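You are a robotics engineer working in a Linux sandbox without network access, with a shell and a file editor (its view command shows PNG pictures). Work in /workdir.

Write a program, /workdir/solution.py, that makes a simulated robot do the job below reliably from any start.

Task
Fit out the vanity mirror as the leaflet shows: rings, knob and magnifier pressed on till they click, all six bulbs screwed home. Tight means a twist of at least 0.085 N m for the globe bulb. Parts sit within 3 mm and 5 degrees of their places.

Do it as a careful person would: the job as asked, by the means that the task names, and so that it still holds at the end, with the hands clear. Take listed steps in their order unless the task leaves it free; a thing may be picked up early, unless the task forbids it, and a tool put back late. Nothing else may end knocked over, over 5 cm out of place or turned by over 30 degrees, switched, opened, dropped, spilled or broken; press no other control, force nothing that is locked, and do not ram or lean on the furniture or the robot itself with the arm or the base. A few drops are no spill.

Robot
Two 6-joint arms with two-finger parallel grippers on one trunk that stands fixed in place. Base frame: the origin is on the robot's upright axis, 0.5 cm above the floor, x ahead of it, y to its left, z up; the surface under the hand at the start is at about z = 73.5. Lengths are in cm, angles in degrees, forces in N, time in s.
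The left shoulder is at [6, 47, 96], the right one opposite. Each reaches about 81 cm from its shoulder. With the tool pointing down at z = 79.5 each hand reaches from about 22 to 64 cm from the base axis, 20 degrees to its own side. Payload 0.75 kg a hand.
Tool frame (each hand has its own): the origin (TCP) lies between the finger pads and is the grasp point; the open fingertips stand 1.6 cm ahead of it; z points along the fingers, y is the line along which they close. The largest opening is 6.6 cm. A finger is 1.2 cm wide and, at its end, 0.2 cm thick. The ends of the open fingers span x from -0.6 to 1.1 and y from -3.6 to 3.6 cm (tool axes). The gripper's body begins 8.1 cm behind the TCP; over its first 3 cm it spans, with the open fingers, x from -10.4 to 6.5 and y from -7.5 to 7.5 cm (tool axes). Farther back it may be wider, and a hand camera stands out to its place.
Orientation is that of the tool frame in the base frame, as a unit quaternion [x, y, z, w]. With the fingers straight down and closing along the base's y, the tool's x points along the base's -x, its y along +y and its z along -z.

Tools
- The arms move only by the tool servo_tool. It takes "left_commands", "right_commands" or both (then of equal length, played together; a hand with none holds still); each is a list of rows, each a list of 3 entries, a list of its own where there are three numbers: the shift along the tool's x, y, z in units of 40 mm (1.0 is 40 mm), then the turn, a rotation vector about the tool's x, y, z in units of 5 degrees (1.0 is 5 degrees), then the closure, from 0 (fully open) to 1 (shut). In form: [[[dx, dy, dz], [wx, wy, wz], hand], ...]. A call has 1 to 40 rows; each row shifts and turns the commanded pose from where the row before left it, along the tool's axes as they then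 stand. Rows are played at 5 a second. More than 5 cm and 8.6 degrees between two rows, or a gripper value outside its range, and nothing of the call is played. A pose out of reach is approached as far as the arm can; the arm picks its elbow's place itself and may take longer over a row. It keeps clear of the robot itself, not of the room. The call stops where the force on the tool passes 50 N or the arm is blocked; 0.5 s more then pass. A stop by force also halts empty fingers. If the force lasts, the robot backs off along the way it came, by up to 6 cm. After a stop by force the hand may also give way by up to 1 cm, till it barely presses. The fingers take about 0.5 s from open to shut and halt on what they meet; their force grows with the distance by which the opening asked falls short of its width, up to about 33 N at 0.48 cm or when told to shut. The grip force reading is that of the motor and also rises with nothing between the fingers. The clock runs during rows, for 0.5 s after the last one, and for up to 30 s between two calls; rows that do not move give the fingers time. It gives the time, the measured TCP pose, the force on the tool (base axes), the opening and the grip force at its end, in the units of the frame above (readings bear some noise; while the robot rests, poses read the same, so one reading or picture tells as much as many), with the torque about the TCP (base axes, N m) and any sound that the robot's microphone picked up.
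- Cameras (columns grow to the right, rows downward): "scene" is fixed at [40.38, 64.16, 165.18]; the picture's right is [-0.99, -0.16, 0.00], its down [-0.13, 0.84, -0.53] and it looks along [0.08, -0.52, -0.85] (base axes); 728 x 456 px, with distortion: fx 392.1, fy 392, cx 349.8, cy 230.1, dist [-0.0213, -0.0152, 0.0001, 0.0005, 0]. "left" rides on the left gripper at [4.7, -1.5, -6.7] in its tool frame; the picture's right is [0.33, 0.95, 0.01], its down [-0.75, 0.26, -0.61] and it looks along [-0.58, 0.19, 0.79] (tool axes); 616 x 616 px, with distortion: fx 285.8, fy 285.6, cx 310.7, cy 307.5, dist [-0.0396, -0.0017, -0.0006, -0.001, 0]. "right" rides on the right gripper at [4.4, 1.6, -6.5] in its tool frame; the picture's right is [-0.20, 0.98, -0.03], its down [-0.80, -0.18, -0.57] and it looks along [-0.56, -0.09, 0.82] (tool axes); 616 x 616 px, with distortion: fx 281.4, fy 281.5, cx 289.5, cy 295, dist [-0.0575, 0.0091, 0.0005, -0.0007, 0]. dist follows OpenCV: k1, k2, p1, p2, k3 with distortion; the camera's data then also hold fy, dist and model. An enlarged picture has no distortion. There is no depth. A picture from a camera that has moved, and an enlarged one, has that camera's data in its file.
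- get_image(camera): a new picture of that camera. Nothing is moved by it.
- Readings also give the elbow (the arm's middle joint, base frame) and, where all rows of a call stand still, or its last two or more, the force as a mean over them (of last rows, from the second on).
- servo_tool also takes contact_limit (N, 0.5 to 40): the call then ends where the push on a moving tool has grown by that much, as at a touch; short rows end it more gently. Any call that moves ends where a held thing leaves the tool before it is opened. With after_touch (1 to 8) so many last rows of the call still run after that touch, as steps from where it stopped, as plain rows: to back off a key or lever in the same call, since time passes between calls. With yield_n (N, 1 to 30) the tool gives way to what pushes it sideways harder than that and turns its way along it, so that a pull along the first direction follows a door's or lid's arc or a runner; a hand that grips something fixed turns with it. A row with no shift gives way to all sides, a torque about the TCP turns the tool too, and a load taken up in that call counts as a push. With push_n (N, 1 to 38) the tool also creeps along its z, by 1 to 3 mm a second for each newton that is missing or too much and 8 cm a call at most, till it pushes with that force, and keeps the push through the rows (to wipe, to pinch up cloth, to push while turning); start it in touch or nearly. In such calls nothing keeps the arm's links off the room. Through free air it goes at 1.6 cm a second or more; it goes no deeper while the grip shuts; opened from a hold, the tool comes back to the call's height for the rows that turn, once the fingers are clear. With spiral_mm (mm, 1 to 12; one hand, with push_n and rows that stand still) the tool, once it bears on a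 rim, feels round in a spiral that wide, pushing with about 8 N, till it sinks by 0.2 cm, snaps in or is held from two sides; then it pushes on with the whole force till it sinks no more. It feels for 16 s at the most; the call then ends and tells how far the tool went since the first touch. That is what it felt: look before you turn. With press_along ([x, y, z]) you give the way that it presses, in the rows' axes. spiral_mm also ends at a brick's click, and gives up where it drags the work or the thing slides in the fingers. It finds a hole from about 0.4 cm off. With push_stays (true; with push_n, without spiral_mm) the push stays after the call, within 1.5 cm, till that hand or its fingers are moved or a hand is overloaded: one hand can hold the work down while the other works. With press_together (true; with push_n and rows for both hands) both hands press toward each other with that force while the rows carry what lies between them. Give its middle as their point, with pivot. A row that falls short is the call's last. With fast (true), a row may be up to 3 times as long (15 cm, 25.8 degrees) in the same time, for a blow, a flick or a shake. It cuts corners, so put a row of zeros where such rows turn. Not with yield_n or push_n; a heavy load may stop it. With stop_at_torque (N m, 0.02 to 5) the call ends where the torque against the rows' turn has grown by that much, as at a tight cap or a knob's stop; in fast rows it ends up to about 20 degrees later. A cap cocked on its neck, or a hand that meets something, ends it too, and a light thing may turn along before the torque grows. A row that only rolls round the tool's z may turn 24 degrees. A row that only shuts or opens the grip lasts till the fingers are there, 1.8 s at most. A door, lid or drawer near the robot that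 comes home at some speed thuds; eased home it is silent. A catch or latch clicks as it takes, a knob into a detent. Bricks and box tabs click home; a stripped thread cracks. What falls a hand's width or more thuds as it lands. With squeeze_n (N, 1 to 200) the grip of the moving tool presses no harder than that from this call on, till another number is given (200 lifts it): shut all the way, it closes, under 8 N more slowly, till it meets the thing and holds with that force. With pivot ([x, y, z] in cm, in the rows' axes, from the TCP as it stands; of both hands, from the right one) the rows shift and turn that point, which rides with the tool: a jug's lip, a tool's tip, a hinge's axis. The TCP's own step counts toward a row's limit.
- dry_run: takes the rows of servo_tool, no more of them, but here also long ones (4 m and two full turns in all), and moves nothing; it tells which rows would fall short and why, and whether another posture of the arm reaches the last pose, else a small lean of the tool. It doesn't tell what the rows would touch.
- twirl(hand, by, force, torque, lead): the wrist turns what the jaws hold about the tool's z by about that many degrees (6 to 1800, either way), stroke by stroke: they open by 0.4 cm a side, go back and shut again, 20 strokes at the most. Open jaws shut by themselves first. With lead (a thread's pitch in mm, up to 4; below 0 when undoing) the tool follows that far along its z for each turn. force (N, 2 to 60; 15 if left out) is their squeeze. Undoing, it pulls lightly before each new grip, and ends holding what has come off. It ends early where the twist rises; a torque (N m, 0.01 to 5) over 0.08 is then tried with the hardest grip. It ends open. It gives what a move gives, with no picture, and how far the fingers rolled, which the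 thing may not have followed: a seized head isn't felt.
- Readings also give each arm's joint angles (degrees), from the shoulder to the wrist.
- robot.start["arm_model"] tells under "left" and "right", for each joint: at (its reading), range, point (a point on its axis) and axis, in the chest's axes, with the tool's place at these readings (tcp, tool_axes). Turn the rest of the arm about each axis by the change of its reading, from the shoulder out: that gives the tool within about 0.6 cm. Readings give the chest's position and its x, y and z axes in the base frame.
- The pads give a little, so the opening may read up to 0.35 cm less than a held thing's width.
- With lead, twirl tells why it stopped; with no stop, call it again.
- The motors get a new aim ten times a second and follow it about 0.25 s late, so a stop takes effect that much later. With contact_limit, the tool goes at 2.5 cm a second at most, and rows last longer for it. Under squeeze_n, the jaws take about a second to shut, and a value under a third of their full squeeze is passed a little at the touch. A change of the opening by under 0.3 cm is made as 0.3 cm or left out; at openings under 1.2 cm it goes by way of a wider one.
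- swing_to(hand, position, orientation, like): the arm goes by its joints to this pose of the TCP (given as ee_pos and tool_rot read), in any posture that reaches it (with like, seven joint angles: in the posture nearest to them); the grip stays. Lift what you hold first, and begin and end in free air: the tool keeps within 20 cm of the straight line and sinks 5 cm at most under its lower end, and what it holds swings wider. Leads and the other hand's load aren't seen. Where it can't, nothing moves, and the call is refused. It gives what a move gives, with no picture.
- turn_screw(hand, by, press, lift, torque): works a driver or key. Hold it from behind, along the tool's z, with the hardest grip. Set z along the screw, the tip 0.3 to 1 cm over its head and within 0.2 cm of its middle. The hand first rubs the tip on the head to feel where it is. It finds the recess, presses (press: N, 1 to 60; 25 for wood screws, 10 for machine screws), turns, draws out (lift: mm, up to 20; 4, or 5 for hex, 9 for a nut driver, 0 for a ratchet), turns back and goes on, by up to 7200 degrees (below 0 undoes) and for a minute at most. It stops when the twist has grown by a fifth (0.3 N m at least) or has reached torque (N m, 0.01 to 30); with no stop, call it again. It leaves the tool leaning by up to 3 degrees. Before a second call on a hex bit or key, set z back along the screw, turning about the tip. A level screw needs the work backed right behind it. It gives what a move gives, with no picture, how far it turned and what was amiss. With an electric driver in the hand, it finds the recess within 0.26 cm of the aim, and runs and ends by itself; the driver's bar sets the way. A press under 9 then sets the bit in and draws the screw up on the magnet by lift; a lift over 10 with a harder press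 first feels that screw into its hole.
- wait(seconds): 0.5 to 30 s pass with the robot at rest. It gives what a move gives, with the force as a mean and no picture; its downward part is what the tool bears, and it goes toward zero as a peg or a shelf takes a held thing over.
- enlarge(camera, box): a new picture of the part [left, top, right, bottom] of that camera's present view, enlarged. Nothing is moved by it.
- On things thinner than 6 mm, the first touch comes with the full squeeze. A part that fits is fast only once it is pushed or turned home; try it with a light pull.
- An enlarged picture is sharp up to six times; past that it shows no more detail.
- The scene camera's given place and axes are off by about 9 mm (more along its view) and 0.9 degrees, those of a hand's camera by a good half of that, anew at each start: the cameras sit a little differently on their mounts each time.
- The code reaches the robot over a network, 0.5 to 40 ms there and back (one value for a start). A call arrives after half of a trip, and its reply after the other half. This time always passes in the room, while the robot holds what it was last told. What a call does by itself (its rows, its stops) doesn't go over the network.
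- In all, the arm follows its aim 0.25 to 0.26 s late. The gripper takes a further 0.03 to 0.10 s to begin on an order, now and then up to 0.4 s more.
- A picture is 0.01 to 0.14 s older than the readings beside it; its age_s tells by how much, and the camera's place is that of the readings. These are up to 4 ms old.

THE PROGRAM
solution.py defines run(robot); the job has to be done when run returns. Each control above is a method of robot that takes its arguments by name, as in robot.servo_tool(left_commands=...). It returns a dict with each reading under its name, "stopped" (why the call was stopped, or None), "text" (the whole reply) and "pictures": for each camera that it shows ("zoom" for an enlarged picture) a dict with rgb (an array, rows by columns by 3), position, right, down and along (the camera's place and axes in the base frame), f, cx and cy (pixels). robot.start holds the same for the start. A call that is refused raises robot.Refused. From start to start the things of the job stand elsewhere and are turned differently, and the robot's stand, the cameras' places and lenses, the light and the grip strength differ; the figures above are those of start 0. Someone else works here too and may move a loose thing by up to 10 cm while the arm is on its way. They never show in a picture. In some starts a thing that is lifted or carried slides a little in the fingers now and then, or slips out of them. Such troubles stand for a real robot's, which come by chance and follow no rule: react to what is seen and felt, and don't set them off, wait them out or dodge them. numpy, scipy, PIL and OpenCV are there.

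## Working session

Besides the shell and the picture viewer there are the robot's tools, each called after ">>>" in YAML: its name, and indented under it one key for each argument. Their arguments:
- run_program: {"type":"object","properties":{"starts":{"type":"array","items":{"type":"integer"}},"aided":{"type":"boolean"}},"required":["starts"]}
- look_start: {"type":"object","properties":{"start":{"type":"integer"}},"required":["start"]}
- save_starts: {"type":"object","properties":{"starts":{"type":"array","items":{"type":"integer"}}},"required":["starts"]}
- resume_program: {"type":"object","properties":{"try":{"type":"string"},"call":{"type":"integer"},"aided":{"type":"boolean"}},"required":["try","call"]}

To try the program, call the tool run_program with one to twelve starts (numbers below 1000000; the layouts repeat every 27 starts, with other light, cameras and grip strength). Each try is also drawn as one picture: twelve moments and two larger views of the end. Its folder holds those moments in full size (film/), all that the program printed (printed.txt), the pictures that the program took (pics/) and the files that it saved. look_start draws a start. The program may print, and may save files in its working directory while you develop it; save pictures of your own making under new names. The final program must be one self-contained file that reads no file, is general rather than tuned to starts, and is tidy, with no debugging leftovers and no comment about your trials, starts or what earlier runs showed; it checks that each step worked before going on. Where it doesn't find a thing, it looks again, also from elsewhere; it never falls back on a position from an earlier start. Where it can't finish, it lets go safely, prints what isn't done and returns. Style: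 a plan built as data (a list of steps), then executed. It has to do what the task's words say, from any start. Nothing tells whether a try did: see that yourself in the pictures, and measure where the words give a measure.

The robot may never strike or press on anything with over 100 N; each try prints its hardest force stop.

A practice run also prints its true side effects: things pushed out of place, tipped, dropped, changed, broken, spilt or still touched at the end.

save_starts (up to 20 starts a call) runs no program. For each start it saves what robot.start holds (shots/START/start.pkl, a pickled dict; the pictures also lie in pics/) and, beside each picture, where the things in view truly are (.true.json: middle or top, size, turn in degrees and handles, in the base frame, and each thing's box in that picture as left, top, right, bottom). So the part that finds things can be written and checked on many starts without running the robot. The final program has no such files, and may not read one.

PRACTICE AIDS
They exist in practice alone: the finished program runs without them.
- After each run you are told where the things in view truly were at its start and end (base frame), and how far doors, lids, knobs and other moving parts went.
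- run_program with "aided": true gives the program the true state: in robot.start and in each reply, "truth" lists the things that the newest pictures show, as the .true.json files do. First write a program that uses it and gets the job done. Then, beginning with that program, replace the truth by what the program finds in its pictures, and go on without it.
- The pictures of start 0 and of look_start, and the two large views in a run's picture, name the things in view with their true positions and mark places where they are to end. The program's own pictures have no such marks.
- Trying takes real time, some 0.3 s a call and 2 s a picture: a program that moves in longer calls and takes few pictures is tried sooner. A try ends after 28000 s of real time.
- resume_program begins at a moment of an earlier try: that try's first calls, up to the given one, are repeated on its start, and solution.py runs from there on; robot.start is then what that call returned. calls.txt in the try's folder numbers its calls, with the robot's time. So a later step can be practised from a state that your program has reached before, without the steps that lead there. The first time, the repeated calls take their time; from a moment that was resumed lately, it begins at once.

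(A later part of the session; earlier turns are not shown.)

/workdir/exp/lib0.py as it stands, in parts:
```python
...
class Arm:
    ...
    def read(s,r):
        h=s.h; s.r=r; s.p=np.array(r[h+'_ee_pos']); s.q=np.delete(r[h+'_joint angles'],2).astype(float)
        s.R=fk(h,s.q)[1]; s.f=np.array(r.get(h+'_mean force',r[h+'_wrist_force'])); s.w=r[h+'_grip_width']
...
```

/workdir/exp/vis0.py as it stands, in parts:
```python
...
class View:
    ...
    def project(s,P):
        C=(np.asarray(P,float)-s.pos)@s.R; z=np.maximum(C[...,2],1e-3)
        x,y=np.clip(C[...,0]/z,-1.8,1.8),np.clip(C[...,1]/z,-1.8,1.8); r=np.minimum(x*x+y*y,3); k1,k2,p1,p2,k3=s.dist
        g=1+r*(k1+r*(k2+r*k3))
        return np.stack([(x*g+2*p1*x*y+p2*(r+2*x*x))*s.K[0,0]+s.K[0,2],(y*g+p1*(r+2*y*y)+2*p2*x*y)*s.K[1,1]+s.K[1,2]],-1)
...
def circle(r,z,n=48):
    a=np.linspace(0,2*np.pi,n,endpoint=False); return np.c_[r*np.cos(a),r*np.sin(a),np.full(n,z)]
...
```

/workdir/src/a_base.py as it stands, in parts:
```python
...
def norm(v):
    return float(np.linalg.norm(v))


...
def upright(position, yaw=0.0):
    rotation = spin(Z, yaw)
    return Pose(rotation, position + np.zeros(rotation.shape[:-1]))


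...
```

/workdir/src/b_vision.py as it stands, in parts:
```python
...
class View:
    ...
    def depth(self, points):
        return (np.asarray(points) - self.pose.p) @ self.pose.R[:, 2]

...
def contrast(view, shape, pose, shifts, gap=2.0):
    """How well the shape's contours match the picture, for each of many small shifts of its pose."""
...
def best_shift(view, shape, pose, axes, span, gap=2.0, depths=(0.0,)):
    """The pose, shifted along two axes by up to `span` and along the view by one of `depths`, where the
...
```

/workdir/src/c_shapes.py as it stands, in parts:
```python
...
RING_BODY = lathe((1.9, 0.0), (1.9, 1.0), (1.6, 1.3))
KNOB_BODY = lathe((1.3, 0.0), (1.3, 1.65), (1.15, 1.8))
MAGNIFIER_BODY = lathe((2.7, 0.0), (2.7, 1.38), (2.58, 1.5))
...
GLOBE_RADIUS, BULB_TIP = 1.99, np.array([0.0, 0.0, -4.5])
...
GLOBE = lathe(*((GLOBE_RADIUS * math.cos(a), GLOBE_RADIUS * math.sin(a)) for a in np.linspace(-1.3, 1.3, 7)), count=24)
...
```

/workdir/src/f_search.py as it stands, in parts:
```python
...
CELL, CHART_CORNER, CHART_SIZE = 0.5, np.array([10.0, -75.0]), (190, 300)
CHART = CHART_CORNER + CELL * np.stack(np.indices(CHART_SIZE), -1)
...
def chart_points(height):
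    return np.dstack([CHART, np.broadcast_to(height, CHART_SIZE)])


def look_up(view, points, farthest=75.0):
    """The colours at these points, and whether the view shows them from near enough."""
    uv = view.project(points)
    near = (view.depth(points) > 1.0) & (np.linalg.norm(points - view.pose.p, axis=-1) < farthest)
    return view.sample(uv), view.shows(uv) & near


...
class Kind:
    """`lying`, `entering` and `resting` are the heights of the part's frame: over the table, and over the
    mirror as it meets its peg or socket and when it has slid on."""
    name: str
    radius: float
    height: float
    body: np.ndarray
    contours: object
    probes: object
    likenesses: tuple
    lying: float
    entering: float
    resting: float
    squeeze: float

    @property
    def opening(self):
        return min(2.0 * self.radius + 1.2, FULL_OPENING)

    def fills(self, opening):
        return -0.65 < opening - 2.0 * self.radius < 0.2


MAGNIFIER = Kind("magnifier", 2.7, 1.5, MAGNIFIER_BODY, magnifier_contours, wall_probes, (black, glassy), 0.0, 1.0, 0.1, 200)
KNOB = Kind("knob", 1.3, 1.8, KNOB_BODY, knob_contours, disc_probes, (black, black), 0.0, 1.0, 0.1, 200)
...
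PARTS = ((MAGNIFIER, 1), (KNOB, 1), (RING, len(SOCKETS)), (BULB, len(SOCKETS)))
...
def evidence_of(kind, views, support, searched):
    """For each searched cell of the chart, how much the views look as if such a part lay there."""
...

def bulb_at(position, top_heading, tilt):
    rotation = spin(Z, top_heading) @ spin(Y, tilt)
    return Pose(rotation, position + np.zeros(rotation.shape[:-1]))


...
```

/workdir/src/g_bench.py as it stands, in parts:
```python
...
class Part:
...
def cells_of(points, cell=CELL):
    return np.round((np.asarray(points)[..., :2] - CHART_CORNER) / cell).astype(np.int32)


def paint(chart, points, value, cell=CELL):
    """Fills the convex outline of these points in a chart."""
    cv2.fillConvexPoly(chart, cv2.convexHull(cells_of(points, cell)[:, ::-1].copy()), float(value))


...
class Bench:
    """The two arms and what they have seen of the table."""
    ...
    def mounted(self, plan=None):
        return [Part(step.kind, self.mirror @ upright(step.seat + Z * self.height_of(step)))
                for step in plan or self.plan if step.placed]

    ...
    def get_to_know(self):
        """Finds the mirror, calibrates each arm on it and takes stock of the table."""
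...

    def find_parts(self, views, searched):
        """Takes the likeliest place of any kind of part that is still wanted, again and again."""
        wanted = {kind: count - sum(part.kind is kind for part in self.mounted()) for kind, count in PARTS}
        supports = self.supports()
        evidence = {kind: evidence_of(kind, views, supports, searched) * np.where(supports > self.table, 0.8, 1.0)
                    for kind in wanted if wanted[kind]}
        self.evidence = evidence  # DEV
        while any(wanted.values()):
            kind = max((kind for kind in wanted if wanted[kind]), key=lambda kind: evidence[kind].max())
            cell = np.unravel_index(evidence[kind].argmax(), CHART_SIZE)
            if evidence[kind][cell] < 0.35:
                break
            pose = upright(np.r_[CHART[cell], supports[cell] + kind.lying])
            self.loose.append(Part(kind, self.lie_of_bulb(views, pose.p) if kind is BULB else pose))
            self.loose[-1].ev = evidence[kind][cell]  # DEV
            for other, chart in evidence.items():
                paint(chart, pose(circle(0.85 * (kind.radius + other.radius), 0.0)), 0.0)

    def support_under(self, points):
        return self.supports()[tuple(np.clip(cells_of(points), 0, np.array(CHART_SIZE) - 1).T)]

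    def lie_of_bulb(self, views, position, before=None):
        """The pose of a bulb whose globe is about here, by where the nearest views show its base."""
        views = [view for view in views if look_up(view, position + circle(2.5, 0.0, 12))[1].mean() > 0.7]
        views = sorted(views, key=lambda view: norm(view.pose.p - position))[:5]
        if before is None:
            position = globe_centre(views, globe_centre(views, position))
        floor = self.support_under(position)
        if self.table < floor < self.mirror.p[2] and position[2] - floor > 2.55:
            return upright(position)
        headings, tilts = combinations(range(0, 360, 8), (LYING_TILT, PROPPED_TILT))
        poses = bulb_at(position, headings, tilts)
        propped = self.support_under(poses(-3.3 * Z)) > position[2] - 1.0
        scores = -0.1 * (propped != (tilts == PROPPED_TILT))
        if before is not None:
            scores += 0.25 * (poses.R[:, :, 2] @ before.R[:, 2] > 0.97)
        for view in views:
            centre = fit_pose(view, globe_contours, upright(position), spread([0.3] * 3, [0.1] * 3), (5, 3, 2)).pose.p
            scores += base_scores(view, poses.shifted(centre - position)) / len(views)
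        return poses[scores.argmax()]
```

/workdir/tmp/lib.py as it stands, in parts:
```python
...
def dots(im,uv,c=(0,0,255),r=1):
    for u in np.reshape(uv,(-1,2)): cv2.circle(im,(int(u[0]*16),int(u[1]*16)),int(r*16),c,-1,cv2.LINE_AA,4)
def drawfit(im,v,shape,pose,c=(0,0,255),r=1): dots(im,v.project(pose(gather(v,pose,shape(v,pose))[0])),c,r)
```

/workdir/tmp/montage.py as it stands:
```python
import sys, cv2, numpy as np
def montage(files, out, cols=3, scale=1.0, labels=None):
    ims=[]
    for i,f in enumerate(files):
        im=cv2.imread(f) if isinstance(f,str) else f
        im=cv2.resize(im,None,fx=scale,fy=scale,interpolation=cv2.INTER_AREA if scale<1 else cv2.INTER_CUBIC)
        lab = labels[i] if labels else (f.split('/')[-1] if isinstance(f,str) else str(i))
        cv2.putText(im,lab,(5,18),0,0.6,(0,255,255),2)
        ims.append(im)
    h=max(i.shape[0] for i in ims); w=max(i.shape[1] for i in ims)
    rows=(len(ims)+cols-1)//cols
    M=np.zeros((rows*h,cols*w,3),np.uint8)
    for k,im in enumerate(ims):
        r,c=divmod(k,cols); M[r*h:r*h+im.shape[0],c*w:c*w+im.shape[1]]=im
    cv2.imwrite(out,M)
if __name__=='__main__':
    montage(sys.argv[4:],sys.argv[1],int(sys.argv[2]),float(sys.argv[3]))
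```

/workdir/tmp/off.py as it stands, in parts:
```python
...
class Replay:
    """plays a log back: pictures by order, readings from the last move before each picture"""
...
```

```bash
cd /workdir && cat src/i_fitter.py src/j_run.py exp/dev.py exp/help.py
```

```text
# ---------------------------------------------------------------- fitting the parts

PRESSING_OPENINGS = {KNOB: 1.2, MAGNIFIER: 2.0, RING: 2.6}
GLOBE_ON_AXIS = np.array([0.0, 0.0, 0.6])
RUNNING_SQUEEZE, TIGHTENING_SQUEEZE, TWIST_WANTED = 6, 14, 0.17


class Fitter(Bench):
    """The moves by which parts are brought to the mirror and made fast."""

    # ------------------------------------------------------------ getting about

    def travel(self, arm, goal):
        """Brings the tool down to a pose, by the shortest of some ways that clears everything."""
        body = [finger_points(arm.opening), GRIPPER_BODY] + (arm.load.outside() if arm.load else [])
        body, terrain, ways = np.concatenate(body), self.terrain(), []
        for level in (8.0, 12.0, 17.0, 23.0):
            start, end = (arm.raised(pose, max(self.table + level - pose.p[2], 0.0)) for pose in (arm.pose, goal))
            first, last = arm.joints(start), arm.joints(end)
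            for stops in ([first, last], [first, HOME + WAIST * first[0], HOME + WAIST * last[0], last]):
                path = [q for ends in zip(stops, stops[1:]) for q in arm.arc(*ends)]
                hazard = terrain.hazard(np.array([self.calibration.tool(arm.hand, q)(body) for q in path]))
                ways.append((hazard + 0.02 * (len(path) + level), start, path))
        _, start, path = min(ways, key=lambda way: way[0])
        if norm(start.p - arm.pose.p) > 0.3:
            arm.glide(start, 2.5)
        arm.move(path + path[-1:])
        arm.jump(arm.command)
        arm.glide(goal, 2.0)

    def go_home(self, but=None):
        for arm in self.arms:
            if arm is not but and np.abs(arm.q - HOME).max() > 6.0:
                self.travel(arm, self.calibration.tool(arm.hand, HOME))

    def sight_mirror(self, arm):
        """Looks at the mirror from where the arm stands and measures what it carries."""
        view = arm.look()
        found = self.follow_mirror(view, arm.carried())
        if arm.load:
            self.measure_load(arm, view)
        if not found:
            raise Trouble("the mirror is not where it was")
        return view

    # ------------------------------------------------------------ picking up and laying down

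    def locate(self, arm, part):
        """The pose of a loose part, seen from just above it."""
        view, kind = arm.look(), part.kind
        if self.faces_mirror(view):
            self.follow_mirror(view)
        view.place()
        shape = globe_contours if kind is BULB else kind.contours
        start = best_shift(view, shape, best_shift(view, shape, part.pose, [X, Y], 2.0), [X, Y], 0.4)
        fit = fit_pose(view, shape, start, spread(0.4, 0.4, 0.3, [0.3] * 3), (8, 6, 4, 3, 2))
        if fit.support < 0.6 or contrast(view, shape, fit.pose, np.zeros((1, 3)))[0] < 0.15:
            raise Trouble(f"the {kind.name} is no longer where it was")
        if kind is not BULB:
            return upright(fit.pose.p)
        pose = self.lie_of_bulb([view], fit.pose.p, part.pose)
        return fit_pose(view, bulb_contours, pose, spread([0.1] * 3, [5.0] * 3), (10, 8, 6, 4, 3)).pose

    def pick(self, move):
        """Lifts the part and tells whether it did; it doesn't if the part lies too differently for this hold."""
        arm, part, kind = move.arm, move.part, move.part.kind
        self.go_home(but=arm)
        arm.grip(FULL_OPENING)
        before, grasp = part.pose, part.pose @ move.hold
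        self.travel(arm, hovering(grasp))
        part.pose = self.locate(arm, part)
        if norm(part.pose.p - before.p) > 1.2 or angle_between(part.pose.R[:, 2], before.R[:, 2]) > 12.0:
            return False
        arm.grip(kind.opening)
        arm.follow(arm.line(grasp.shifted(part.pose.p - before.p), 1.0), free=False)
        arm.grip(0.0, kind.squeeze)
        if not kind.fills(arm.opening):
            arm.grip(kind.opening)
            raise Trouble(f"the fingers missed the {kind.name}")
        self.loose.remove(part)
        held = arm.pose.inverse() @ part.pose
        arm.load = Part(kind, Pose(held.R, held.p * [1.0, 0.0, 1.0]))
        arm.rise(6.0)
        self.measure_load(arm, arm.look())
        return True

    def measure_load(self, arm, view):
        """Finds how the part sits in the fingers; it may have slid."""
        kind, expected, tool = arm.load.kind, arm.carried().pose, arm.pose
        if not kind.fills(arm.opening):
            arm.load = None
            raise Trouble(f"the {kind.name} has left the fingers")
        view.place()
        axes = np.kron(np.eye(2), tool.R)
        doubt = axes @ spread(0.15, 0.08, 0.15, [4.0] * 3 if kind is BULB else [0.7, 2.5, 0.7]) @ axes.T
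        fit = fit_pose(view, kind.contours, expected, doubt, (8, 5, 3, 2, 2))
        if fit.support < 0.7:
            start = best_shift(view, kind.contours, expected, [tool.R[:, 0], tool.R[:, 2]], 1.0)
            wider = fit_pose(view, kind.contours, expected, 9.0 * doubt, (12, 8, 5, 3, 2, 2), start)
            fit = wider if wider.support > fit.support + 0.1 else fit
        if fit.support > 0.5:
            arm.load.pose = tool.inverse() @ fit.pose

    def lay_down(self, arm, pose):
        kind, goal = arm.load.kind, pose @ arm.load.pose.inverse()
        self.travel(arm, arm.raised(goal, 4.0))
        view = arm.look()
        if self.faces_mirror(view):
            self.follow_mirror(view, arm.carried())
        self.measure_load(arm, view)
        rotation = turn_between(goal.R @ arm.load.pose.R[:, 2], pose.R[:, 2]) @ goal.R
        place = np.r_[pose.p[:2], self.support_under(pose.p) + kind.lying]
        arm.follow(arm.line(anchored(rotation, arm.load.pose.p, place - 0.15 * Z), 1.0), free=False)
        self.loose.append(Part(kind, Pose(pose.R, np.r_[arm.carried().pose.p[:2], place[2]])))
        self.release(arm, kind)

    def release(self, arm, kind):
        arm.grip(kind.opening)
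        arm.load = None
        arm.follow(arm.line(hovering(arm.pose), 1.5), free=False)
        self.calibration.loosen_mirror(0.1, 0.3)

    # ------------------------------------------------------------ putting on

    def put_on(self, arm, step):
        """Slides the carried part onto its peg or socket and lets go."""
        kind, router, hold = step.kind, Router(self, step), arm.load.pose.inverse()
        costs = router.seating(arm, hold[None], slack=0.15)[0]
        if not np.isfinite(costs).any():
            raise Trouble(f"the {kind.name} sits badly in the fingers")
        planned, clicks = (router.seats[costs.argmin()] @ hold).R, arm.clicks

        def over(height):
            rotation = turn_between(planned @ arm.load.pose.R[:, 2], Z) @ planned
            return anchored(rotation, arm.load.pose.p, self.mirror(step.seat) + Z * height)

        def offset():
            return arm.carried().pose.p - self.mirror(step.seat)

        self.travel(arm, arm.raised(over(kind.entering), 6.0))
        self.sight_mirror(arm)
        for _ in range(5):
            arm.glide(over(kind.entering + 2.0))
            self.sight_mirror(arm)
            arm.follow(arm.line(over(kind.entering - 0.6), 1.0), free=False)
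            self.calibration.loosen_mirror(0.05, 0.15)
            if offset()[2] < kind.entering - 0.3:
                arm.follow(arm.line(over(kind.resting - 0.2), 0.5), free=False)
                self.sight_mirror(arm)
                if offset()[2] < kind.resting + 0.35 and norm(offset()[:2]) < 0.4:
                    step.placed, step.done = True, kind is not BULB and arm.clicks > clicks
                    return self.release(arm, kind)
            arm.follow(arm.line(arm.raised(arm.pose, kind.entering + 4.5 - offset()[2]), 1.5), free=False)
        raise Trouble(f"the {kind.name} does not go on")

    def bring(self, step):
        """Brings a part to the step's seat, laying it down between if one hold doesn't get it there."""
        for _ in range(8):
            move = Router(self, step).best_move()
            if self.pick(move):
                if move.relay is None:
                    return self.put_on(move.arm, step)
                self.lay_down(move.arm, move.relay)
        raise Trouble(f"no {step.kind.name} could be brought to its place")

    # ------------------------------------------------------------ making fast

    def away(self, arm):
        """The price of using this arm while the other one is out."""
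        return 1.0 * (np.abs(arm.q - HOME).max() < 6.0)

    def press(self, step):
        """Presses a part down with the fingertips, harder and harder, till it clicks."""
        opening, rise = PRESSING_OPENINGS[step.kind], Z * (step.kind.resting + step.kind.height)
        towards, leans = combinations(YAWS, LEANS)
        tips = TIP_CORNERS[1] - 0.52 * X * (leans[:, None] == 0.0)
        tools, terrain = anchored(leaning(rise, towards, leans).R, tips, self.mirror(step.seat) + rise), self.terrain()
        costs = np.array([efforts(arm, tools.shifted(0.8 * Z), opening, terrain) + self.away(arm) for arm in self.arms])
        if not np.isfinite(costs).any():
            raise Trouble(f"the {step.kind.name} is out of reach")
        which, k = np.unravel_index(costs.argmin(), costs.shape)
        arm = self.arms[which]

        def over(height):
            return anchored(tools.R[k], tips[k], self.mirror(step.seat) + rise + Z * height)

        self.go_home(but=arm)
        self.travel(arm, over(3.0))
        self.sight_mirror(arm)
        arm.grip(opening)
        clicks = arm.clicks
        path = arm.line(over(-0.15), 1.0)
        arm.follow(path + path[-1:] * 2, free=False)
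        touching, unloaded = arm.command, arm.force
        for force in range(6, 40, 4):
            if arm.clicks > clicks or arm.stopped:
                break
            lacking = np.clip(force * Z - (arm.force - unloaded), -6.0, 6.0)
            arm.send([arm.command + arm.bear_down(arm.pose(tips[k]), -lacking)] * 4)
        arm.send([0.5 * (touching + arm.command), touching])
        step.done = arm.clicks > clicks
        arm.follow(arm.line(arm.raised(arm.pose, 3.0), 1.5), free=False)
        self.calibration.loosen_mirror(0.15, 0.5)
        if not step.done:
            raise Trouble(f"the {step.kind.name} did not click")

    def screwing_pose(self, step):
        """The arm and tool rotation for turning a bulb, and how far the tool can roll to each side."""
        others = [other for other in self.plan if other is not step]
        terrain, rolls, choices = self.terrain(plan=others), np.arange(-168.0, 169.0, 6.0), []
        globe, middle = self.mirror(step.seat) + Z * SCREWED_HOME, len(rolls) // 2
        for arm in self.arms:
            towards, leans = combinations(outward(arm.hand, globe) + np.arange(-45, 46, 15), (0, 10, 18, 25, 30, 35, 40, 45, 50))
            tools = anchored(leaning(globe, towards[:, None], leans[:, None], rolls).R, GLOBE_ON_AXIS, globe)
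            costs = efforts(arm, tools, BULB.opening, terrain)
            costs[(np.abs(tools.R[..., 2, 1]) > 0.44) | (costs > costs[:, middle, None] + 3.5)] = np.inf
            for rotation, lean, usable, cost in zip(tools.R[:, middle], leans, np.isfinite(costs), costs[:, middle]):
                reach = [np.argmin(np.r_[side, False]) - 1 for side in (usable[middle::-1], usable[middle:])]
                span = rolls[middle - reach[0]], rolls[middle + reach[1]]
                if usable[middle] and span[1] - span[0] >= 36.0:
                    cost += 150.0 / ((span[1] - span[0]) * math.cos(math.radians(lean))) + self.away(arm)
                    choices.append((cost, arm, rotation, span))
        if not choices:
            raise Trouble("the bulb is out of reach")
        return min(choices, key=lambda choice: choice[0])[1:]

    def bulb_height(self, arm, step, expected):
        view = self.sight_mirror(arm)
        globe = upright(self.mirror(step.seat) + Z * expected)
        start = best_shift(view, globe_contours, globe, [Z, np.zeros(3)], 0.8, 1.5)
        fit = fit_pose(view, globe_contours, start, spread(0.04, 0.04, 0.3, [0.1] * 3), (5, 3, 2, 2))
        if fit.support < 0.4:
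            raise Trouble("the bulb is not in its socket")
        return fit.pose.p[2] - self.mirror.p[2]

    def screw(self, step):
        """Turns a bulb, round after round, till it sinks no more and takes the wanted twist."""
        arm, rotation, (low, high) = self.screwing_pose(step)
        upright_share, twist = -rotation[2, 2], 0.0

        def at(height):
            return anchored(rotation, GLOBE_ON_AXIS, self.mirror(step.seat) + Z * height)

        self.go_home(but=arm)
        arm.grip(FULL_OPENING)
        hover = hovering(at(BULB.resting))
        self.travel(arm, hover)
        height = self.bulb_height(arm, step, BULB.resting)
        for _ in range(8):
            left = 360.0 * max(height - SCREWED_HOME, 0.0) / THREAD_PITCH
            angle = min(left + 200.0, 660.0)
            strokes = math.ceil(angle / upright_share / (high - low))
            stroke = angle / upright_share / strokes
            first = float(np.clip(-0.5 * stroke, low, high - stroke))
            arm.grip(BULB.opening)
            arm.follow(arm.line(at(height - 0.5 * min(left, angle) * THREAD_PITCH / 360.0), 1.0), free=False)
            for back in [first] + [-stroke] * (strokes - 1):
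                arm.roll([(BULB.opening, back), (0.0, stroke)], RUNNING_SQUEEZE)
                if not BULB.fills(arm.opening):
                    self.release(arm, BULB)
                    raise Trouble("the fingers missed the bulb")
            arm.roll([(BULB.opening, -first - stroke)], RUNNING_SQUEEZE)
            if angle > left + 100.0:
                twist = self.tighten(arm, upright_share)
            arm.grip(BULB.opening)
            arm.follow(arm.line(hover, 1.5), free=False)
            arm.grip(FULL_OPENING)
            self.calibration.loosen_mirror(0.15, 0.6)
            before, height = height, self.bulb_height(arm, step, height - min(left, angle) * THREAD_PITCH / 360.0)
            step.done = before - height < 0.06 and height < SCREWED_HOME + 0.2 and twist >= 0.7 * TWIST_WANTED
            if step.done:
                return
        raise Trouble("the bulb does not get tight")

    @staticmethod
    def tighten(arm, upright_share):
        """Twists the bulb a little at a time with a firm grip, and tells the greatest twist about its axis."""
        arm.grip(0.0, TIGHTENING_SQUEEZE)
        twist = 0.0
        for _ in range(6):
            arm.roll([(0.0, 2.0)], TIGHTENING_SQUEEZE)
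            twist = max(twist, -upright_share * arm.torque @ arm.pose.R[:, 2])
            if twist >= TWIST_WANTED:
                break
        return twist

    # ------------------------------------------------------------ the plan

    def recover(self):
        """Lays down what is still carried, takes the hands clear and looks over the table again."""
        self.let_go()
        self.survey()

    def let_go(self):
        for arm in self.arms:
            if arm.load:
                self.lay_down(arm, Router(self, Step(arm.load.kind, np.zeros(3))).resting_place(arm))
        self.go_home()
        for arm in self.arms:
            arm.grip(FULL_OPENING)

    def make_plan(self):
        """The leaflet's steps in their order; of the sockets, those farthest from the bulbs' arm come first."""
        bulbs = [part.pose.p for part in self.loose if part.kind is BULB]
        hand = min(SIDE, key=lambda side: sum(radius(side, place) for place in bulbs))
        sockets = sorted(SOCKETS, key=lambda socket: -radius(hand, self.mirror(socket)))
        return ([Step(KNOB, THIN_PEG), Step(MAGNIFIER, THICK_PEG)]
                + [Step(RING, socket) for socket in sockets] + [Step(BULB, socket) for socket in sockets])

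    def carry_out(self, step):
        if not step.placed:
            self.bring(step)
        if not step.done:
            (self.screw if step.kind is BULB else self.press)(step)


def attempt(action, robot):
    """Runs an action and tells whether it worked."""
    try:
        action()
        return True
    except (Trouble, robot.Refused) as trouble:
        print(f"Setback: {trouble}")
        return False


def run(robot):
    fitter = Fitter(robot)
    if not any(attempt(fitter.get_to_know, robot) for _ in range(2)):
        print("Not done: nothing was fitted.")
        return
    fitter.plan = fitter.make_plan()
    for step in fitter.plan:
        if any(other.seat is step.seat and not other.done for other in fitter.plan[:fitter.plan.index(step)]):
            continue
        for _ in range(4):
            if attempt(lambda: fitter.carry_out(step), robot):
                break
            attempt(fitter.recover, robot)
    attempt(fitter.let_go, robot)
    undone = [step.kind.name for step in fitter.plan if not step.done]
    print(f"Not done: {', '.join(undone)}." if undone else "The mirror is fitted out.")


import pickle, time, traceback, sys
np.set_printoptions(precision=2,suppress=True,linewidth=200)
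LOG=[]; SPY=[None]
class Spy:
    def __init__(s,robot): s.robot=robot; s.start=robot.start; s.Refused=robot.Refused; s.n=0; s.t=0; s.truth=robot.start.get('truth'); LOG.append(dict(call='start',r=robot.start)); SPY[0]=s
    def __getattr__(s,name):
        def f(**kw):
            r=getattr(s.robot,name)(**kw); s.n+=1; s.last=r; s.t=r.get('t',s.t)
            if r.get('truth'): s.truth=r['truth']
            q=dict(r)
            if name in('get_image','enlarge'): q['pictures']={k:{**v,'rgb':cv2.imencode('.webp',np.asarray(v['rgb'],np.uint8),[cv2.IMWRITE_WEBP_QUALITY,98])[1]} for k,v in q['pictures'].items()}
            else: q.pop('truth',None); q.pop('text',None)
            LOG.append(dict(call=name,n=s.n,kw=kw,r=q)); return r
        return f
def note(tag,**kw): LOG.append(dict(call='note',tag=tag,n=SPY[0].n,t=SPY[0].t,**kw))
def plain(x):
    if isinstance(x,Pose): return ('Pose',x.R.copy(),x.p.copy())
    if isinstance(x,Fit): return ('Fit',plain(x.pose),x.support,x.matches)
    if isinstance(x,Part): return ('Part',x.kind.name,plain(x.pose))
    if isinstance(x,Step): return ('Step',x.kind.name,x.seat.copy(),x.placed,x.done)
    if isinstance(x,Move): return ('Move',x.cost,x.arm.hand,plain(x.part),plain(x.hold),plain(x.relay))
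    if isinstance(x,Arm): return ('Arm',x.hand,x.q.copy(),x.command.copy(),plain(x.load),plain(x.mount),x.opening,x.force.copy(),x.leads.copy(),x.palette and (x.palette.table,x.palette.white),plain(x.given_mount),x.way.copy(),x.closure)
    if isinstance(x,(list,tuple)): return [plain(y) for y in x] if len(x)<20 else None
    if isinstance(x,np.ndarray): return x.copy() if x.size<50 else None
    return x if isinstance(x,(int,float,str,bool,np.floating,np.bool_)) else None
FIT=[None]
def state():
    f=FIT[0]; return dict(cal=f.calibration.state.copy(),cov=f.calibration.covariance.astype(np.float32),arms=plain(f.arms),loose=plain(f.loose),plan=plain(f.plan),on_table=f.on_table is not None and np.packbits(f.on_table),rack=plain(f.rack),leaflet=plain(f.leaflet))
def trace(owner,name,full=False):
    old=owner[name] if isinstance(owner,dict) else getattr(owner,name); static=not isinstance(owner,dict) and isinstance(owner.__dict__.get(name),staticmethod)
    def new(*a,**k):
        if isinstance(a[0],Bench): FIT[0]=a[0]
        note('>'+name,args=plain(a),state=state() if full else None)
        try: r=old(*a,**k)
        except Exception as e: note('!'+name,error=str(e)); raise
        note('<'+name,args=plain(a),result=plain(r),state=state() if full else None); return r
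    if isinstance(owner,dict): owner[name]=new
    else: setattr(owner,name,staticmethod(new) if static else new)
for name in('pick','locate','measure_load','lay_down','put_on','press','screw','bulb_height','carry_out','recover','sight_mirror'): trace(Fitter,name,True)
for name in('travel','tighten','screwing_pose','release'): trace(Fitter,name)
for name in('follow_mirror','take_stock'): trace(Bench,name,True)
for name in('line','follow'): trace(Arm,name)
trace(Router,'best_move'); trace(globals(),'fit_pose')
final_run=run
def run(robot):
    t0=time.process_time()
    try: (main if 'main' in globals() else final_run)(Spy(robot))
    except Exception: traceback.print_exc(file=sys.stdout)
    print('calls',SPY[0].n,'pics',sum(e['call'] in('get_image','enlarge') for e in LOG),'t',round(SPY[0].t),'cpu',round(time.process_time()-t0))
    pickle.dump(LOG,open('log.pkl','wb'))
def P_(t): return t and Pose(t[1],t[2])
KINDS={k.name:k for k,_ in PARTS}
def part_(t): return t and Part(KINDS[t[1]],P_(t[2]))
def seat_(s): return next(x for x in SOCKETS+[THIN_PEG,THICK_PEG] if np.allclose(x,s))
def rebuild(st):
    B=Fitter.__new__(Fitter); B.calibration=Calibration(); B.calibration.state=st['cal'].copy(); B.calibration.covariance=st['cov'].astype(float); B.arms=[]
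    for t in st['arms']:
        a=Arm.__new__(Arm); a.calibration=B.calibration; a.hand,a.q,a.command,a.load,a.mount,a.opening,a.force,a.leads=t[1],t[2],t[3],part_(t[4]),P_(t[5]),t[6],t[7],t[8]; a.given_mount=P_(t[10])
        a.way,a.closure=t[11:13] if len(t)>11 else (-np.ones(6),0.); a.clicks=0; a.stopped=None
        a.palette=Palette.__new__(Palette); a.palette.table,a.palette.white=t[9] or (None,None); B.arms.append(a)
    B.loose=[part_(t) for t in st['loose'] or []]; B.plan=[Step(KINDS[t[1]],seat_(t[2]),t[3],t[4]) for t in st['plan'] or []]; B.rack=P_(st['rack']); B.leaflet=P_(st['leaflet'])
    if st.get('on_table') is None: B.on_table=np.zeros(CHART_SIZE,np.uint8); paint(B.on_table,np.transpose(combinations((30,80),(-52,52))),1)
    elif st['on_table'] is not False: B.on_table=np.unpackbits(st['on_table'])[:CHART_SIZE[0]*CHART_SIZE[1]].reshape(CHART_SIZE)
    return B
def revive(robot,run,n):
    L=pickle.load(open(f'/workdir/runs/{run}/log.pkl','rb')); B=rebuild([e for e in L if e.get('state') and e['n']==n][-1]['state']); FIT[0]=B
    for a in B.arms: a.robot=robot
    robot.n=n; return B
```

```bash
cd /workdir && cat tmp/c6.py && cat tmp/an.py && cat tmp/lib.py && cat tmp/off.py && cat tmp/v1.py && ls -la runs/019_start0 runs/018_start30
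```

```text
NOSHOW=1
exec(open('/workdir/tmp/an.py').read())
def verify(B,views,kind,p):
    vs=sorted([v for v in views if look_up(v,p+circle(kind.radius+.5,0,12))[1].mean()>.9],key=lambda v:norm(v.pose.p-p))[:4]; shape=globe_contours if kind is BULB else kind.contours
    if not vs: return 0
    return np.mean([contrast(v,shape,best_shift(v,shape,upright(p),[X,Y],.7,1.),np.zeros((1,3)),1.5)[0] for v in vs])
def report(B,views,T):
    m=[t for t in T if t['name']=='vanity mirror'][0]; D=upright(np.add(m['centre'],[0,0,.5]),m['yaw'])@B.mirror.inverse(); used=set(); E=[];AX=[];bad=[]
    for t in T:
        if t['name'] not in NAMES: continue
        P=truepose(t)
        if any(norm((D@q.pose).p-P.p)<1.5 for q in B.mounted()): continue
        c=[p for p in B.loose if p.kind is NAMES[t['name']]]; p=min(c,key=lambda p:norm((D@p.pose).p-P.p)) if c else None
        e=norm(flat((D@p.pose).p-P.p)) if p else 9
        if e>1.5: bad.append((t['name'],t['centre'])); continue
        used.add(p); E.append(e)
        if p.kind is BULB: AX.append(round(angle_between((D@p.pose).R[:,2],P.R[:,2])))
    txt=''
    for k,ch in B.evidence.items():
        ps=[p for p in used if p.kind is k]; c=np.unravel_index(ch.argmax(),CHART_SIZE); q=np.r_[CHART[c],B.supports()[c]+k.lying]
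        txt+=f" {k.name[0]} {min([p.ev for p in ps] or [0]):.2f}/{min([verify(B,views,k,p.pose.p) for p in ps] or [0]):.2f} vs {ch.max():.2f}/{verify(B,views,k,q):.2f}"
    print(f'err {np.max(E):.2f} axes',*AX,txt,'MISS' if bad else '',*bad,*[('FALSE',p.kind.name,p.pose.p,round(p.ev,2)) for p in B.loose if p not in used])
def surveys(G):
    for i,e in G.notes('>take_stock'):
        B=G.bench(e['state']); ns=[n for n,c in G.calls.items() if c['call']=='get_image' and n<=e['n']]; k=2*len(SWEEP); ns=ns[:k] if len(ns)<=k+6 else ns[-k:]
        views=[G.view(B,n) for n in ns]; T=[]
        for v in views:
            for t in v.truth or []:
                if not any(t['name']==u['name'] and norm(np.subtract(t['centre'],u['centre']))<.5 for u in T): T.append(t)
        yield e['n'],B,views,T
if __name__=='__main__':
  for a in sys.argv[1:]:
    if a.startswith('018'):
        ts=Bench.take_stock; SW=SWEEP[:]
        def keep(s,views): s.views=views; ts(s,views)
        Bench.take_stock=keep; rb=Replay(a); B=Bench(rb); B.get_to_know(); print(a[-2:],end=' '); report(B,B.views,rb.T); Bench.take_stock=ts
    else:
        for n,B,views,T in surveys(Log(a)): B.take_stock(views); print(n,end=' '); report(B,views,T)
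exec(open('/workdir/tmp/off.py').read())
exec(open('/workdir/exp/help.py').read())
class Log:
    def __init__(s,run):
        d=run if '/' in run else (glob.glob(f'/workdir/runs/{run}')+sorted(glob.glob(f'/workdir/runs/{run}*')))[0]; s.dir=d
        s.L=pickle.load(open(d+'/log.pkl','rb')); s.calls={e['n']:e for e in s.L if e['call'] not in('note','start')}
    def notes(s,tag): return [(i,e) for i,e in enumerate(s.L) if e.get('tag')==tag]
    def bench(s,st): return rebuild(st)
    def view(s,B,n):
        e=s.calls[n]; hand=e['kw']['camera']; a=[x for x in B.arms if x.hand==hand][0]; pic=list(unpack(e['r'])['pictures'].values())[0]
        r=next(s.calls[k]['r'] for k in range(n,0,-1) if hand+'_ee_pos' in s.calls[k]['r']); a.clicks=0; a.read(r)
        a.q=refined(hand,a.q,camera_pose(pic)@a.given_mount.inverse(),.02); v=HandView(pic,a); v.place(); v.truth=e['r'].get('truth'); return v
    def lastpic(s,n): return next(k for k in range(n,0,-1) if s.calls[k]['call'] in('get_image','enlarge'))
    def nextpic(s,n): return next(k for k in range(n+1,10**4) if s.calls[k]['call'] in('get_image','enlarge'))
    def show(s,lo=0,hi=1e9,fits=False):
        depth=0
        for e in s.L:
            if e['call']=='start' or not lo<=e['n']<=hi: continue
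            if e['call']!='note':
                r=e['r']
                if r.get('stopped') or r.get('heard'): print('     ',e['n'],r.get('stopped'),r.get('heard'))
                continue
            t=e['tag']; a=e.get('args'); R=e.get('result')
            if t[0]=='!': print(e['n'],t,e['error'][:50]) if t[1:] not in('carry_out','pick','put_on') else 0
            elif t=='>carry_out': print(e['n'],'==',a[1][1],a[1][2][:2],'t',round(e['t']))
            elif t=='<best_move': print(e['n'],'move',f'{R[1]:.1f}',R[2],R[3][2][2],'lean',round(float(lean_of(P_(R[3][2])@P_(R[4])))),'relay' if R[5] else '',R[5][2] if R[5] else '')
            elif t=='<fit_pose': last=R; fits and print('      fit',f'{R[2]:.2f}',R[3])
            elif t=='<locate': print(e['n'],' locate',f'{last[2]:.2f}',P_(a[2][2]).step_to(P_(R)))
            elif t=='>measure_load': before=part_(a[1][4])
            elif t=='<measure_load': print(e['n'],' load',f'{last[2]:.2f}',last[3],before.pose.step_to(part_(a[1][4]).pose),f'w{a[1][6]:.2f}')
            elif t=='>follow_mirror': m0=e['state']['cal'][44:]; k0=0
            elif t=='<follow_mirror' and lo<e['n']: print(e['n'],' mirror',R,f'{last[2]:.2f}',last[3],e['state']['cal'][44:]-m0)
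            elif t in('<bulb_height','<tighten'): print(e['n'],' ',t[1:],round(R,3),f'{last[2]:.2f}')
            elif t=='<screwing_pose': print(e['n'],' screw',R[0][1],'lean',round(math.degrees(math.acos(-R[1][2,2]))),R[2])
            elif t in('>press','>put_on','>lay_down','>recover'): print(e['n'],' ',t[1:])
if __name__=='__main__' and len(sys.argv)>1 and 'NOSHOW' not in globals():
    G=Log(sys.argv[1]); G.show(*map(int,sys.argv[2:4]))
import sys,pickle,glob,json,os,time; sys.path.insert(0,'/workdir/tmp')
for f in sorted(glob.glob('/workdir/src/*.py')): exec(compile(open(f).read(),f,'exec'))
np.set_printoptions(precision=2,suppress=True,linewidth=200)
from montage import montage
def campose(pic):
    u,_,vt=np.linalg.svd(np.array([pic['right'],pic['down'],pic['along']],float).T); return Pose(u@vt,np.array(pic['position'],float))
def bgr(v): return np.clip(v.image[...,::-1],0,255).astype(np.uint8).copy()
def dots(im,uv,c=(0,0,255),r=1):
    for u in np.reshape(uv,(-1,2)): cv2.circle(im,(int(u[0]*16),int(u[1]*16)),int(r*16),c,-1,cv2.LINE_AA,4)
def drawfit(im,v,shape,pose,c=(0,0,255),r=1): dots(im,v.project(pose(gather(v,pose,shape(v,pose))[0])),c,r)
exec(open('/workdir/tmp/lib.py').read())
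NAMES={'trim ring':RING,'dimmer knob':KNOB,'magnifying mirror':MAGNIFIER,'globe bulb':BULB}
class Replay:
    """plays a log back: pictures by order, readings from the last move before each picture"""
    class Refused(Exception): pass
    def __init__(s,run):
        s.L=[e for e in pickle.load(open(f'/workdir/runs/{run}/log.pkl','rb')) if e['call']!='note']; s.start=s.L[0]['r']; s.i=1; s.T=[]
        for e in s.L[:60]:
            for t in e['r'].get('truth') or []:
                if not any(t['name']==u['name'] and norm(np.subtract(t['centre'],u['centre']))<.5 for u in s.T): s.T.append(t)
    def nextpic(s):
        return next(k for k in range(s.i,len(s.L)) if s.L[k]['call'] in('get_image','enlarge'))
    def move(s,**kw):
        try: k=s.nextpic()
        except StopIteration: k=len(s.L)
        return next(e['r'] for e in s.L[k-1::-1] if 'left_ee_pos' in e['r'])
    servo_tool=swing_to=move
    def get_image(s,**kw):
        k=s.nextpic(); s.i=k+1; return unpack(s.L[k]['r'])
    enlarge=get_image
def unpack(r): return {**r,'pictures':{n:{**v,'rgb':cv2.imdecode(v['rgb'],1) if v['rgb'].ndim<3 else v['rgb']} for n,v in r['pictures'].items()}}
def bulbpose(t):
    R=turn(Z*(t['yaw']-90))@turn(Y*t['tilt']); return Pose(R,np.array(t['centre'])+1.25*R[:,2])
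def truepose(t):
    k=NAMES[t['name']]; return bulbpose(t) if k is BULB else upright(np.array(t['centre'])-Z*k.height/2)
NOSHOW=1
exec(open('/workdir/tmp/an.py').read())
# draw mirror + load model over pictures:  v1.py run n n n
G=Log(sys.argv[1]); ims=[]
for n in map(int,sys.argv[2:]):
    st=[e for e in G.L if e['call']=='note' and e.get('state') and e['n']==n]; st=st[min(1,len(st)-1)] if st else next(e for e in G.L if e['call']=='note' and e.get('state') and e['n']>=n)
    B=G.bench(st['state']); v=G.view(B,n); B.hide(v,v.arm.carried()); im=bgr(v); drawfit(im,v,B.mirror_contours,B.mirror); v.place()
    if v.arm.load: drawfit(im,v,v.arm.load.kind.contours,v.arm.carried().pose,(255,0,0))
    for p in B.loose: drawfit(im,v,p.kind.contours,p.pose,(255,0,255))
    ims.append(im)
montage(ims,'tmp/m0.png',3 if len(ims)>4 else 2,.75 if len(ims)>4 else 1,sys.argv[2:])
runs/018_start30:
total 12396
drwxr-xr-x  2 agent agent     4096 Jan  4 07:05 .
drwxr-xr-x 34 agent agent     4096 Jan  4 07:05 ..
-rw-r--r--  1 agent agent     1007 Jan  1  1970 calls.txt
-rw-r--r--  1 agent agent  1403441 Jan  1  1970 film.png
-rw-r--r--  1 agent agent 11213341 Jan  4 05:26 log.pkl
-rw-r--r--  1 agent agent        0 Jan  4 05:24 printed.txt
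-rw-r--r--  1 agent agent    58315 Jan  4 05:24 solution.py

runs/019_start0:
total 21968
drwxr-xr-x  2 agent agent     4096 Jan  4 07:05 .
drwxr-xr-x 34 agent agent     4096 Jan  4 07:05 ..
-rw-r--r--  1 agent agent    11425 Jan  1  1970 calls.txt
-rw-r--r--  1 agent agent  1328190 Jan  1  1970 film.png
-rw-r--r--  1 agent agent 21046832 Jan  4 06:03 log.pkl
-rw-r--r--  1 agent agent     1698 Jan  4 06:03 printed.txt
-rw-r--r--  1 agent agent    90008 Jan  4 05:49 solution.py
```

```bash
cd /workdir && python - <<'E'
import re
p='src/g_bench.py'; s=open(p).read()
old=s[s.index("    def find_parts("):s.index("    def support_under(")]
new='''    def find_parts(self, views, searched):
        """Takes the likeliest place of any kind of part that is still wanted, again and again."""
        wanted = {kind: count - sum(part.kind is kind for part in self.mounted()) for kind, count in PARTS}
        supports = self.supports()
        evidence = {kind: evidence_of(kind, views, supports, searched) * np.where(supports > self.table, 0.8, 1.0)
                    for kind in wanted if wanted[kind]}
        self.evidence = evidence  # DEV
        while any(wanted.values()):
            kind = max((kind for kind in wanted if wanted[kind]), key=lambda kind: evidence[kind].max())
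            cell = np.unravel_index(evidence[kind].argmax(), CHART_SIZE)
            if evidence[kind][cell] < 0.35:
                break
            pose = upright(np.r_[CHART[cell], supports[cell] + kind.lying])
            if distinctness(kind, nearest_views(views, pose.p), pose) < kind.distinctness:
                paint(evidence[kind], pose(circle(1.5, 0.0)), 0.0)
                continue
            self.loose.append(Part(kind, self.lie_of_bulb(views, pose.p) if kind is BULB else pose))
            self.loose[-1].ev = evidence[kind][cell]  # DEV
            wanted[kind] -= 1
            for other, chart in evidence.items():
                paint(chart, pose(circle(0.85 * (kind.radius + other.radius), 0.0)), 0.0)

'''
s=s.replace(old,new)
s=s.replace('''        views = [view for view in views if look_up(view, position + circle(2.5, 0.0, 12))[1].mean() > 0.7]
        views = sorted(views, key=lambda view: norm(view.pose.p - position))[:5]
''','''        views = nearest_views(views, position)
''')
open(p,'w').write(s)
p='src/f_search.py'; s=open(p).read()
s=s.replace('''    likenesses: tuple
    lying: float''','''    likenesses: tuple
    distinctness: float
    lying: float''')
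old=s[s.index('MAGNIFIER = Kind('):s.index('PARTS = ')]
new='''MAGNIFIER = Kind("magnifier", 2.7, 1.5, MAGNIFIER_BODY, magnifier_contours, wall_probes, (black, glassy), 0.18,
                 0.0, 1.0, 0.1, 200)
KNOB = Kind("knob", 1.3, 1.8, KNOB_BODY, knob_contours, disc_probes, (black, black), 0.45, 0.0, 1.0, 0.1, 200)
RING = Kind("ring", 1.9, 1.3, RING_BODY, ring_contours, ring_probes, (gleaming, shaded), 0.45, 0.0, 1.6, 0.1, 200)
BULB = Kind("bulb", GLOBE_RADIUS, 2.0, GLOBE, bulb_contours, globe_probes, (whitish, whitish), 0.45, 2.0, 6.1, 5.45, 14)
'''
s=s.replace(old,new)
s=s.replace('''def bulb_at(''','''def nearest_views(views, position):
    views = [view for view in views if look_up(view, position + circle(2.5, 0.0, 12))[1].mean() > 0.8]
    return sorted(views, key=lambda view: norm(view.pose.p - position))[:5]


def distinctness(kind, views, pose):
    """How clearly the views show the outline of such a part near this pose."""
    shape = globe_contours if kind is BULB else kind.contours
    return sum(contrast(view, shape, best_shift(view, shape, pose, [X, Y], 0.7, 1.0), np.zeros((1, 3)), 1.5)[0]
               for view in views) / max(len(views), 1)


def bulb_at(''')
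open(p,'w').write(s)
E
timeout 560 python tmp/c6.py 019 018_start30 018_start35 018_start42 018_start48 2>&1 | cut -c1-260 | head -30
```

```text
50 err 0.44 axes 6 7 8 7 2 12  m 0.88/0.52 vs 0.41/0.17 k 0.80/0.77 vs 0.55/0.27 r 0.91/0.80 vs 0.52/0.09 b 0.89/0.68 vs 0.48/0.44 
115 err 0.45 axes 6 7 8 7 2 12  m 0.89/0.52 vs 0.41/0.13 k 0.83/0.73 vs 0.53/0.53 r 0.91/0.80 vs 0.53/0.40 b 0.90/0.69 vs 0.52/0.25 
178 err 0.33 axes 6 7 8 7 2 12  m 0.71/0.52 vs 0.42/0.14 k 0.87/0.73 vs 0.54/0.27 r 0.91/0.79 vs 0.51/0.12 b 0.90/0.69 vs 0.48/0.39 
363 err 0.89 axes 6 7 8 7 2 12  m 0.55/0.46 vs 0.43/0.13 k 0.86/0.73 vs 0.52/0.28 r 0.74/0.65 vs 0.51/0.08 b 0.90/0.68 vs 0.48/0.42 
407 err 1.32 axes 6 7 8 7 2 12  m 0.50/0.28 vs 0.41/0.00 k 0.87/0.74 vs 0.55/0.27 r 0.74/0.63 vs 0.52/0.09 b 0.90/0.70 vs 0.47/0.40 
470 err 1.31 axes 6 7 8 7 2 12  m 0.50/0.28 vs 0.41/0.13 k 0.86/0.74 vs 0.53/0.27 r 0.74/0.64 vs 0.48/0.10 b 0.90/0.80 vs 0.48/0.42 
30 err 0.39 axes 2 2 4 2 2 6  m 0.68/0.51 vs 0.40/0.12 k 0.78/0.74 vs 0.39/0.32 r 0.90/0.66 vs 0.49/0.29 b 0.93/0.76 vs 0.48/0.28 
35 err 0.54 axes 6 2 5 2 22 2  m 0.75/0.47 vs 0.41/0.06 k 0.66/0.71 vs 0.56/0.21 r 0.83/0.61 vs 0.52/0.26 b 0.86/0.76 vs 0.47/0.40 
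42 err 0.65 axes 6 2 27 5 4 2  m 0.81/0.56 vs 0.33/0.00 k 0.78/0.81 vs 0.52/0.24 r 0.91/0.59 vs 0.55/0.25 b 0.89/0.70 vs 0.55/0.42 
48 err 0.75 axes 4 2 4 5 2 6  m 0.93/0.41 vs 0.47/0.00 k 0.72/0.82 vs 0.43/0.00 r 0.93/0.78 vs 0.58/0.33 b 0.91/0.82 vs 0.48/0.37 
```

```bash
cd /workdir && timeout 560 python tmp/c6.py 018_start50 018_start49 018_start27 018_start39 2>&1 | cut -c1-260 | head -30
```

```text
50 err 0.65 axes 3 94 4 5 6  m 0.85/0.78 vs 0.47/0.00 k 0.82/0.86 vs 0.43/0.24 r 0.90/0.65 vs 0.49/0.08 b 0.66/0.65 vs 0.41/0.40 MISS ('globe bulb', [31.8, 31.7, 75.2]) ('FALSE', 'bulb', array([58.35, -3.55, 78.49]), np.float64(0.42))
49 err 0.51 axes 3 6 6 6 5 6  m 0.78/0.44 vs 0.38/0.10 k 0.73/0.75 vs 0.57/0.15 r 0.89/0.64 vs 0.59/0.28 b 0.85/0.79 vs 0.60/0.44 
27 err 0.41 axes 6 4 24 7 6 6  m 0.88/0.62 vs 0.41/0.17 k 0.95/0.87 vs 0.41/0.00 r 0.86/0.69 vs 0.52/0.09 b 0.88/0.63 vs 0.50/0.33 
39 err 0.47 axes 12 3 7 7 4  m 0.80/0.71 vs 0.33/0.11 k 0.87/0.88 vs 0.66/0.22 r 0.88/0.73 vs 0.51/0.13 b 0.90/0.79 vs 0.35/0.25 MISS ('globe bulb', [30.1, 33.3, 76.1])
```

```bash
cd /workdir && cat > tmp/c7.py <<'E'
NOSHOW=1
exec(open('/workdir/tmp/an.py').read())
ims=[];labs=[]
for a,pt in (('018_start50',[31.8,31.7,75.2]),('018_start39',[30.1,33.3,76.1])):
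    ts=Bench.take_stock
    def keep(s,views): s.views=views; ts(s,views)
    Bench.take_stock=keep; rb=Replay(a); B=Bench(rb); B.get_to_know(); Bench.take_stock=ts
    print(a,'table',round(B.table,2),'rack',B.rack and B.rack.p,[ (t['centre'],t['yaw'],t.get('tilt')) for t in rb.T if t['name'] in('globe bulb',) or 'rack' in t['name']])
    print([ (p.pose.p) for p in B.loose if p.kind is BULB])
    c=tuple(cells_of(np.array(pt))); print('on_table',B.on_table[c], B.on_table[c[0]:c[0]+8,c[1]])
    for v in nearest_views(B.views,np.array(pt))[:3]:
        im=bgr(v)
        for p in B.loose: drawfit(im,v,p.kind.contours,p.pose,(255,0,255))
        e=cv2.morphologyEx(B.on_table,cv2.MORPH_GRADIENT,np.ones((2,2)))>0; P=chart_points(B.table)[e]; dots(im,v.project(P[v.depth(P)>1]),(0,0,255))
        ims.append(im); labs.append(a)
montage(ims,'tmp/m0.png',3,.75,labs)
E
python tmp/c7.py 2>&1 | cut -c1-600
```

```text
018_start50 table 73.67 rack [44.5  29.   73.67] [([62.4, 25.8, 75.2], 55.0, 80), ([45.0, 36.3, 76.5], 34.0, 31), ([31.8, 31.7, 75.2], -97.0, 80), ([44.5, 25.8, 77.3], 160.0, 4), ([35.9, 38.0, 75.2], 149.0, 80), ([62.7, 35.0, 75.1], 32.0, 72), ([44.8, 29.2, 74.6], -94.0, 0)]
[array([63.46, 25.49, 75.6 ]), array([63.28, 34.3 , 75.62]), array([36.54, 39.24, 75.5 ]), array([45.11, 35.87, 77.7 ]), array([44.49, 25.97, 78.72]), array([58.35, -3.55, 78.49])]
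on_table 1 [1 1 1 1 1 1 1 1]
018_start39 table 74.57 rack [39.5  18.5  74.57] [([27.6, 10.7, 76.1], -177.0, 72), ([45.1, 11.4, 76.2], 72.0, 80), ([30.1, 33.3, 76.1], 15.0, 72), ([60.2, 27.2, 76.1], 109.0, 72), ([25.5, 19.2, 76.1], 157.0, 72), ([59.3, 13.3, 76.2], -91.0, 80), ([39.3, 18.9, 75.7], -84.0, 0)]
[array([46.77, 10.78, 76.47]), array([61.91, 27.33, 76.52]), array([26.56, 20.18, 76.52]), array([27.77, 11.72, 76.59]), array([58.64, 13.02, 76.46])]
on_table 1 [1 1 1 1 1 1 1 1]
```

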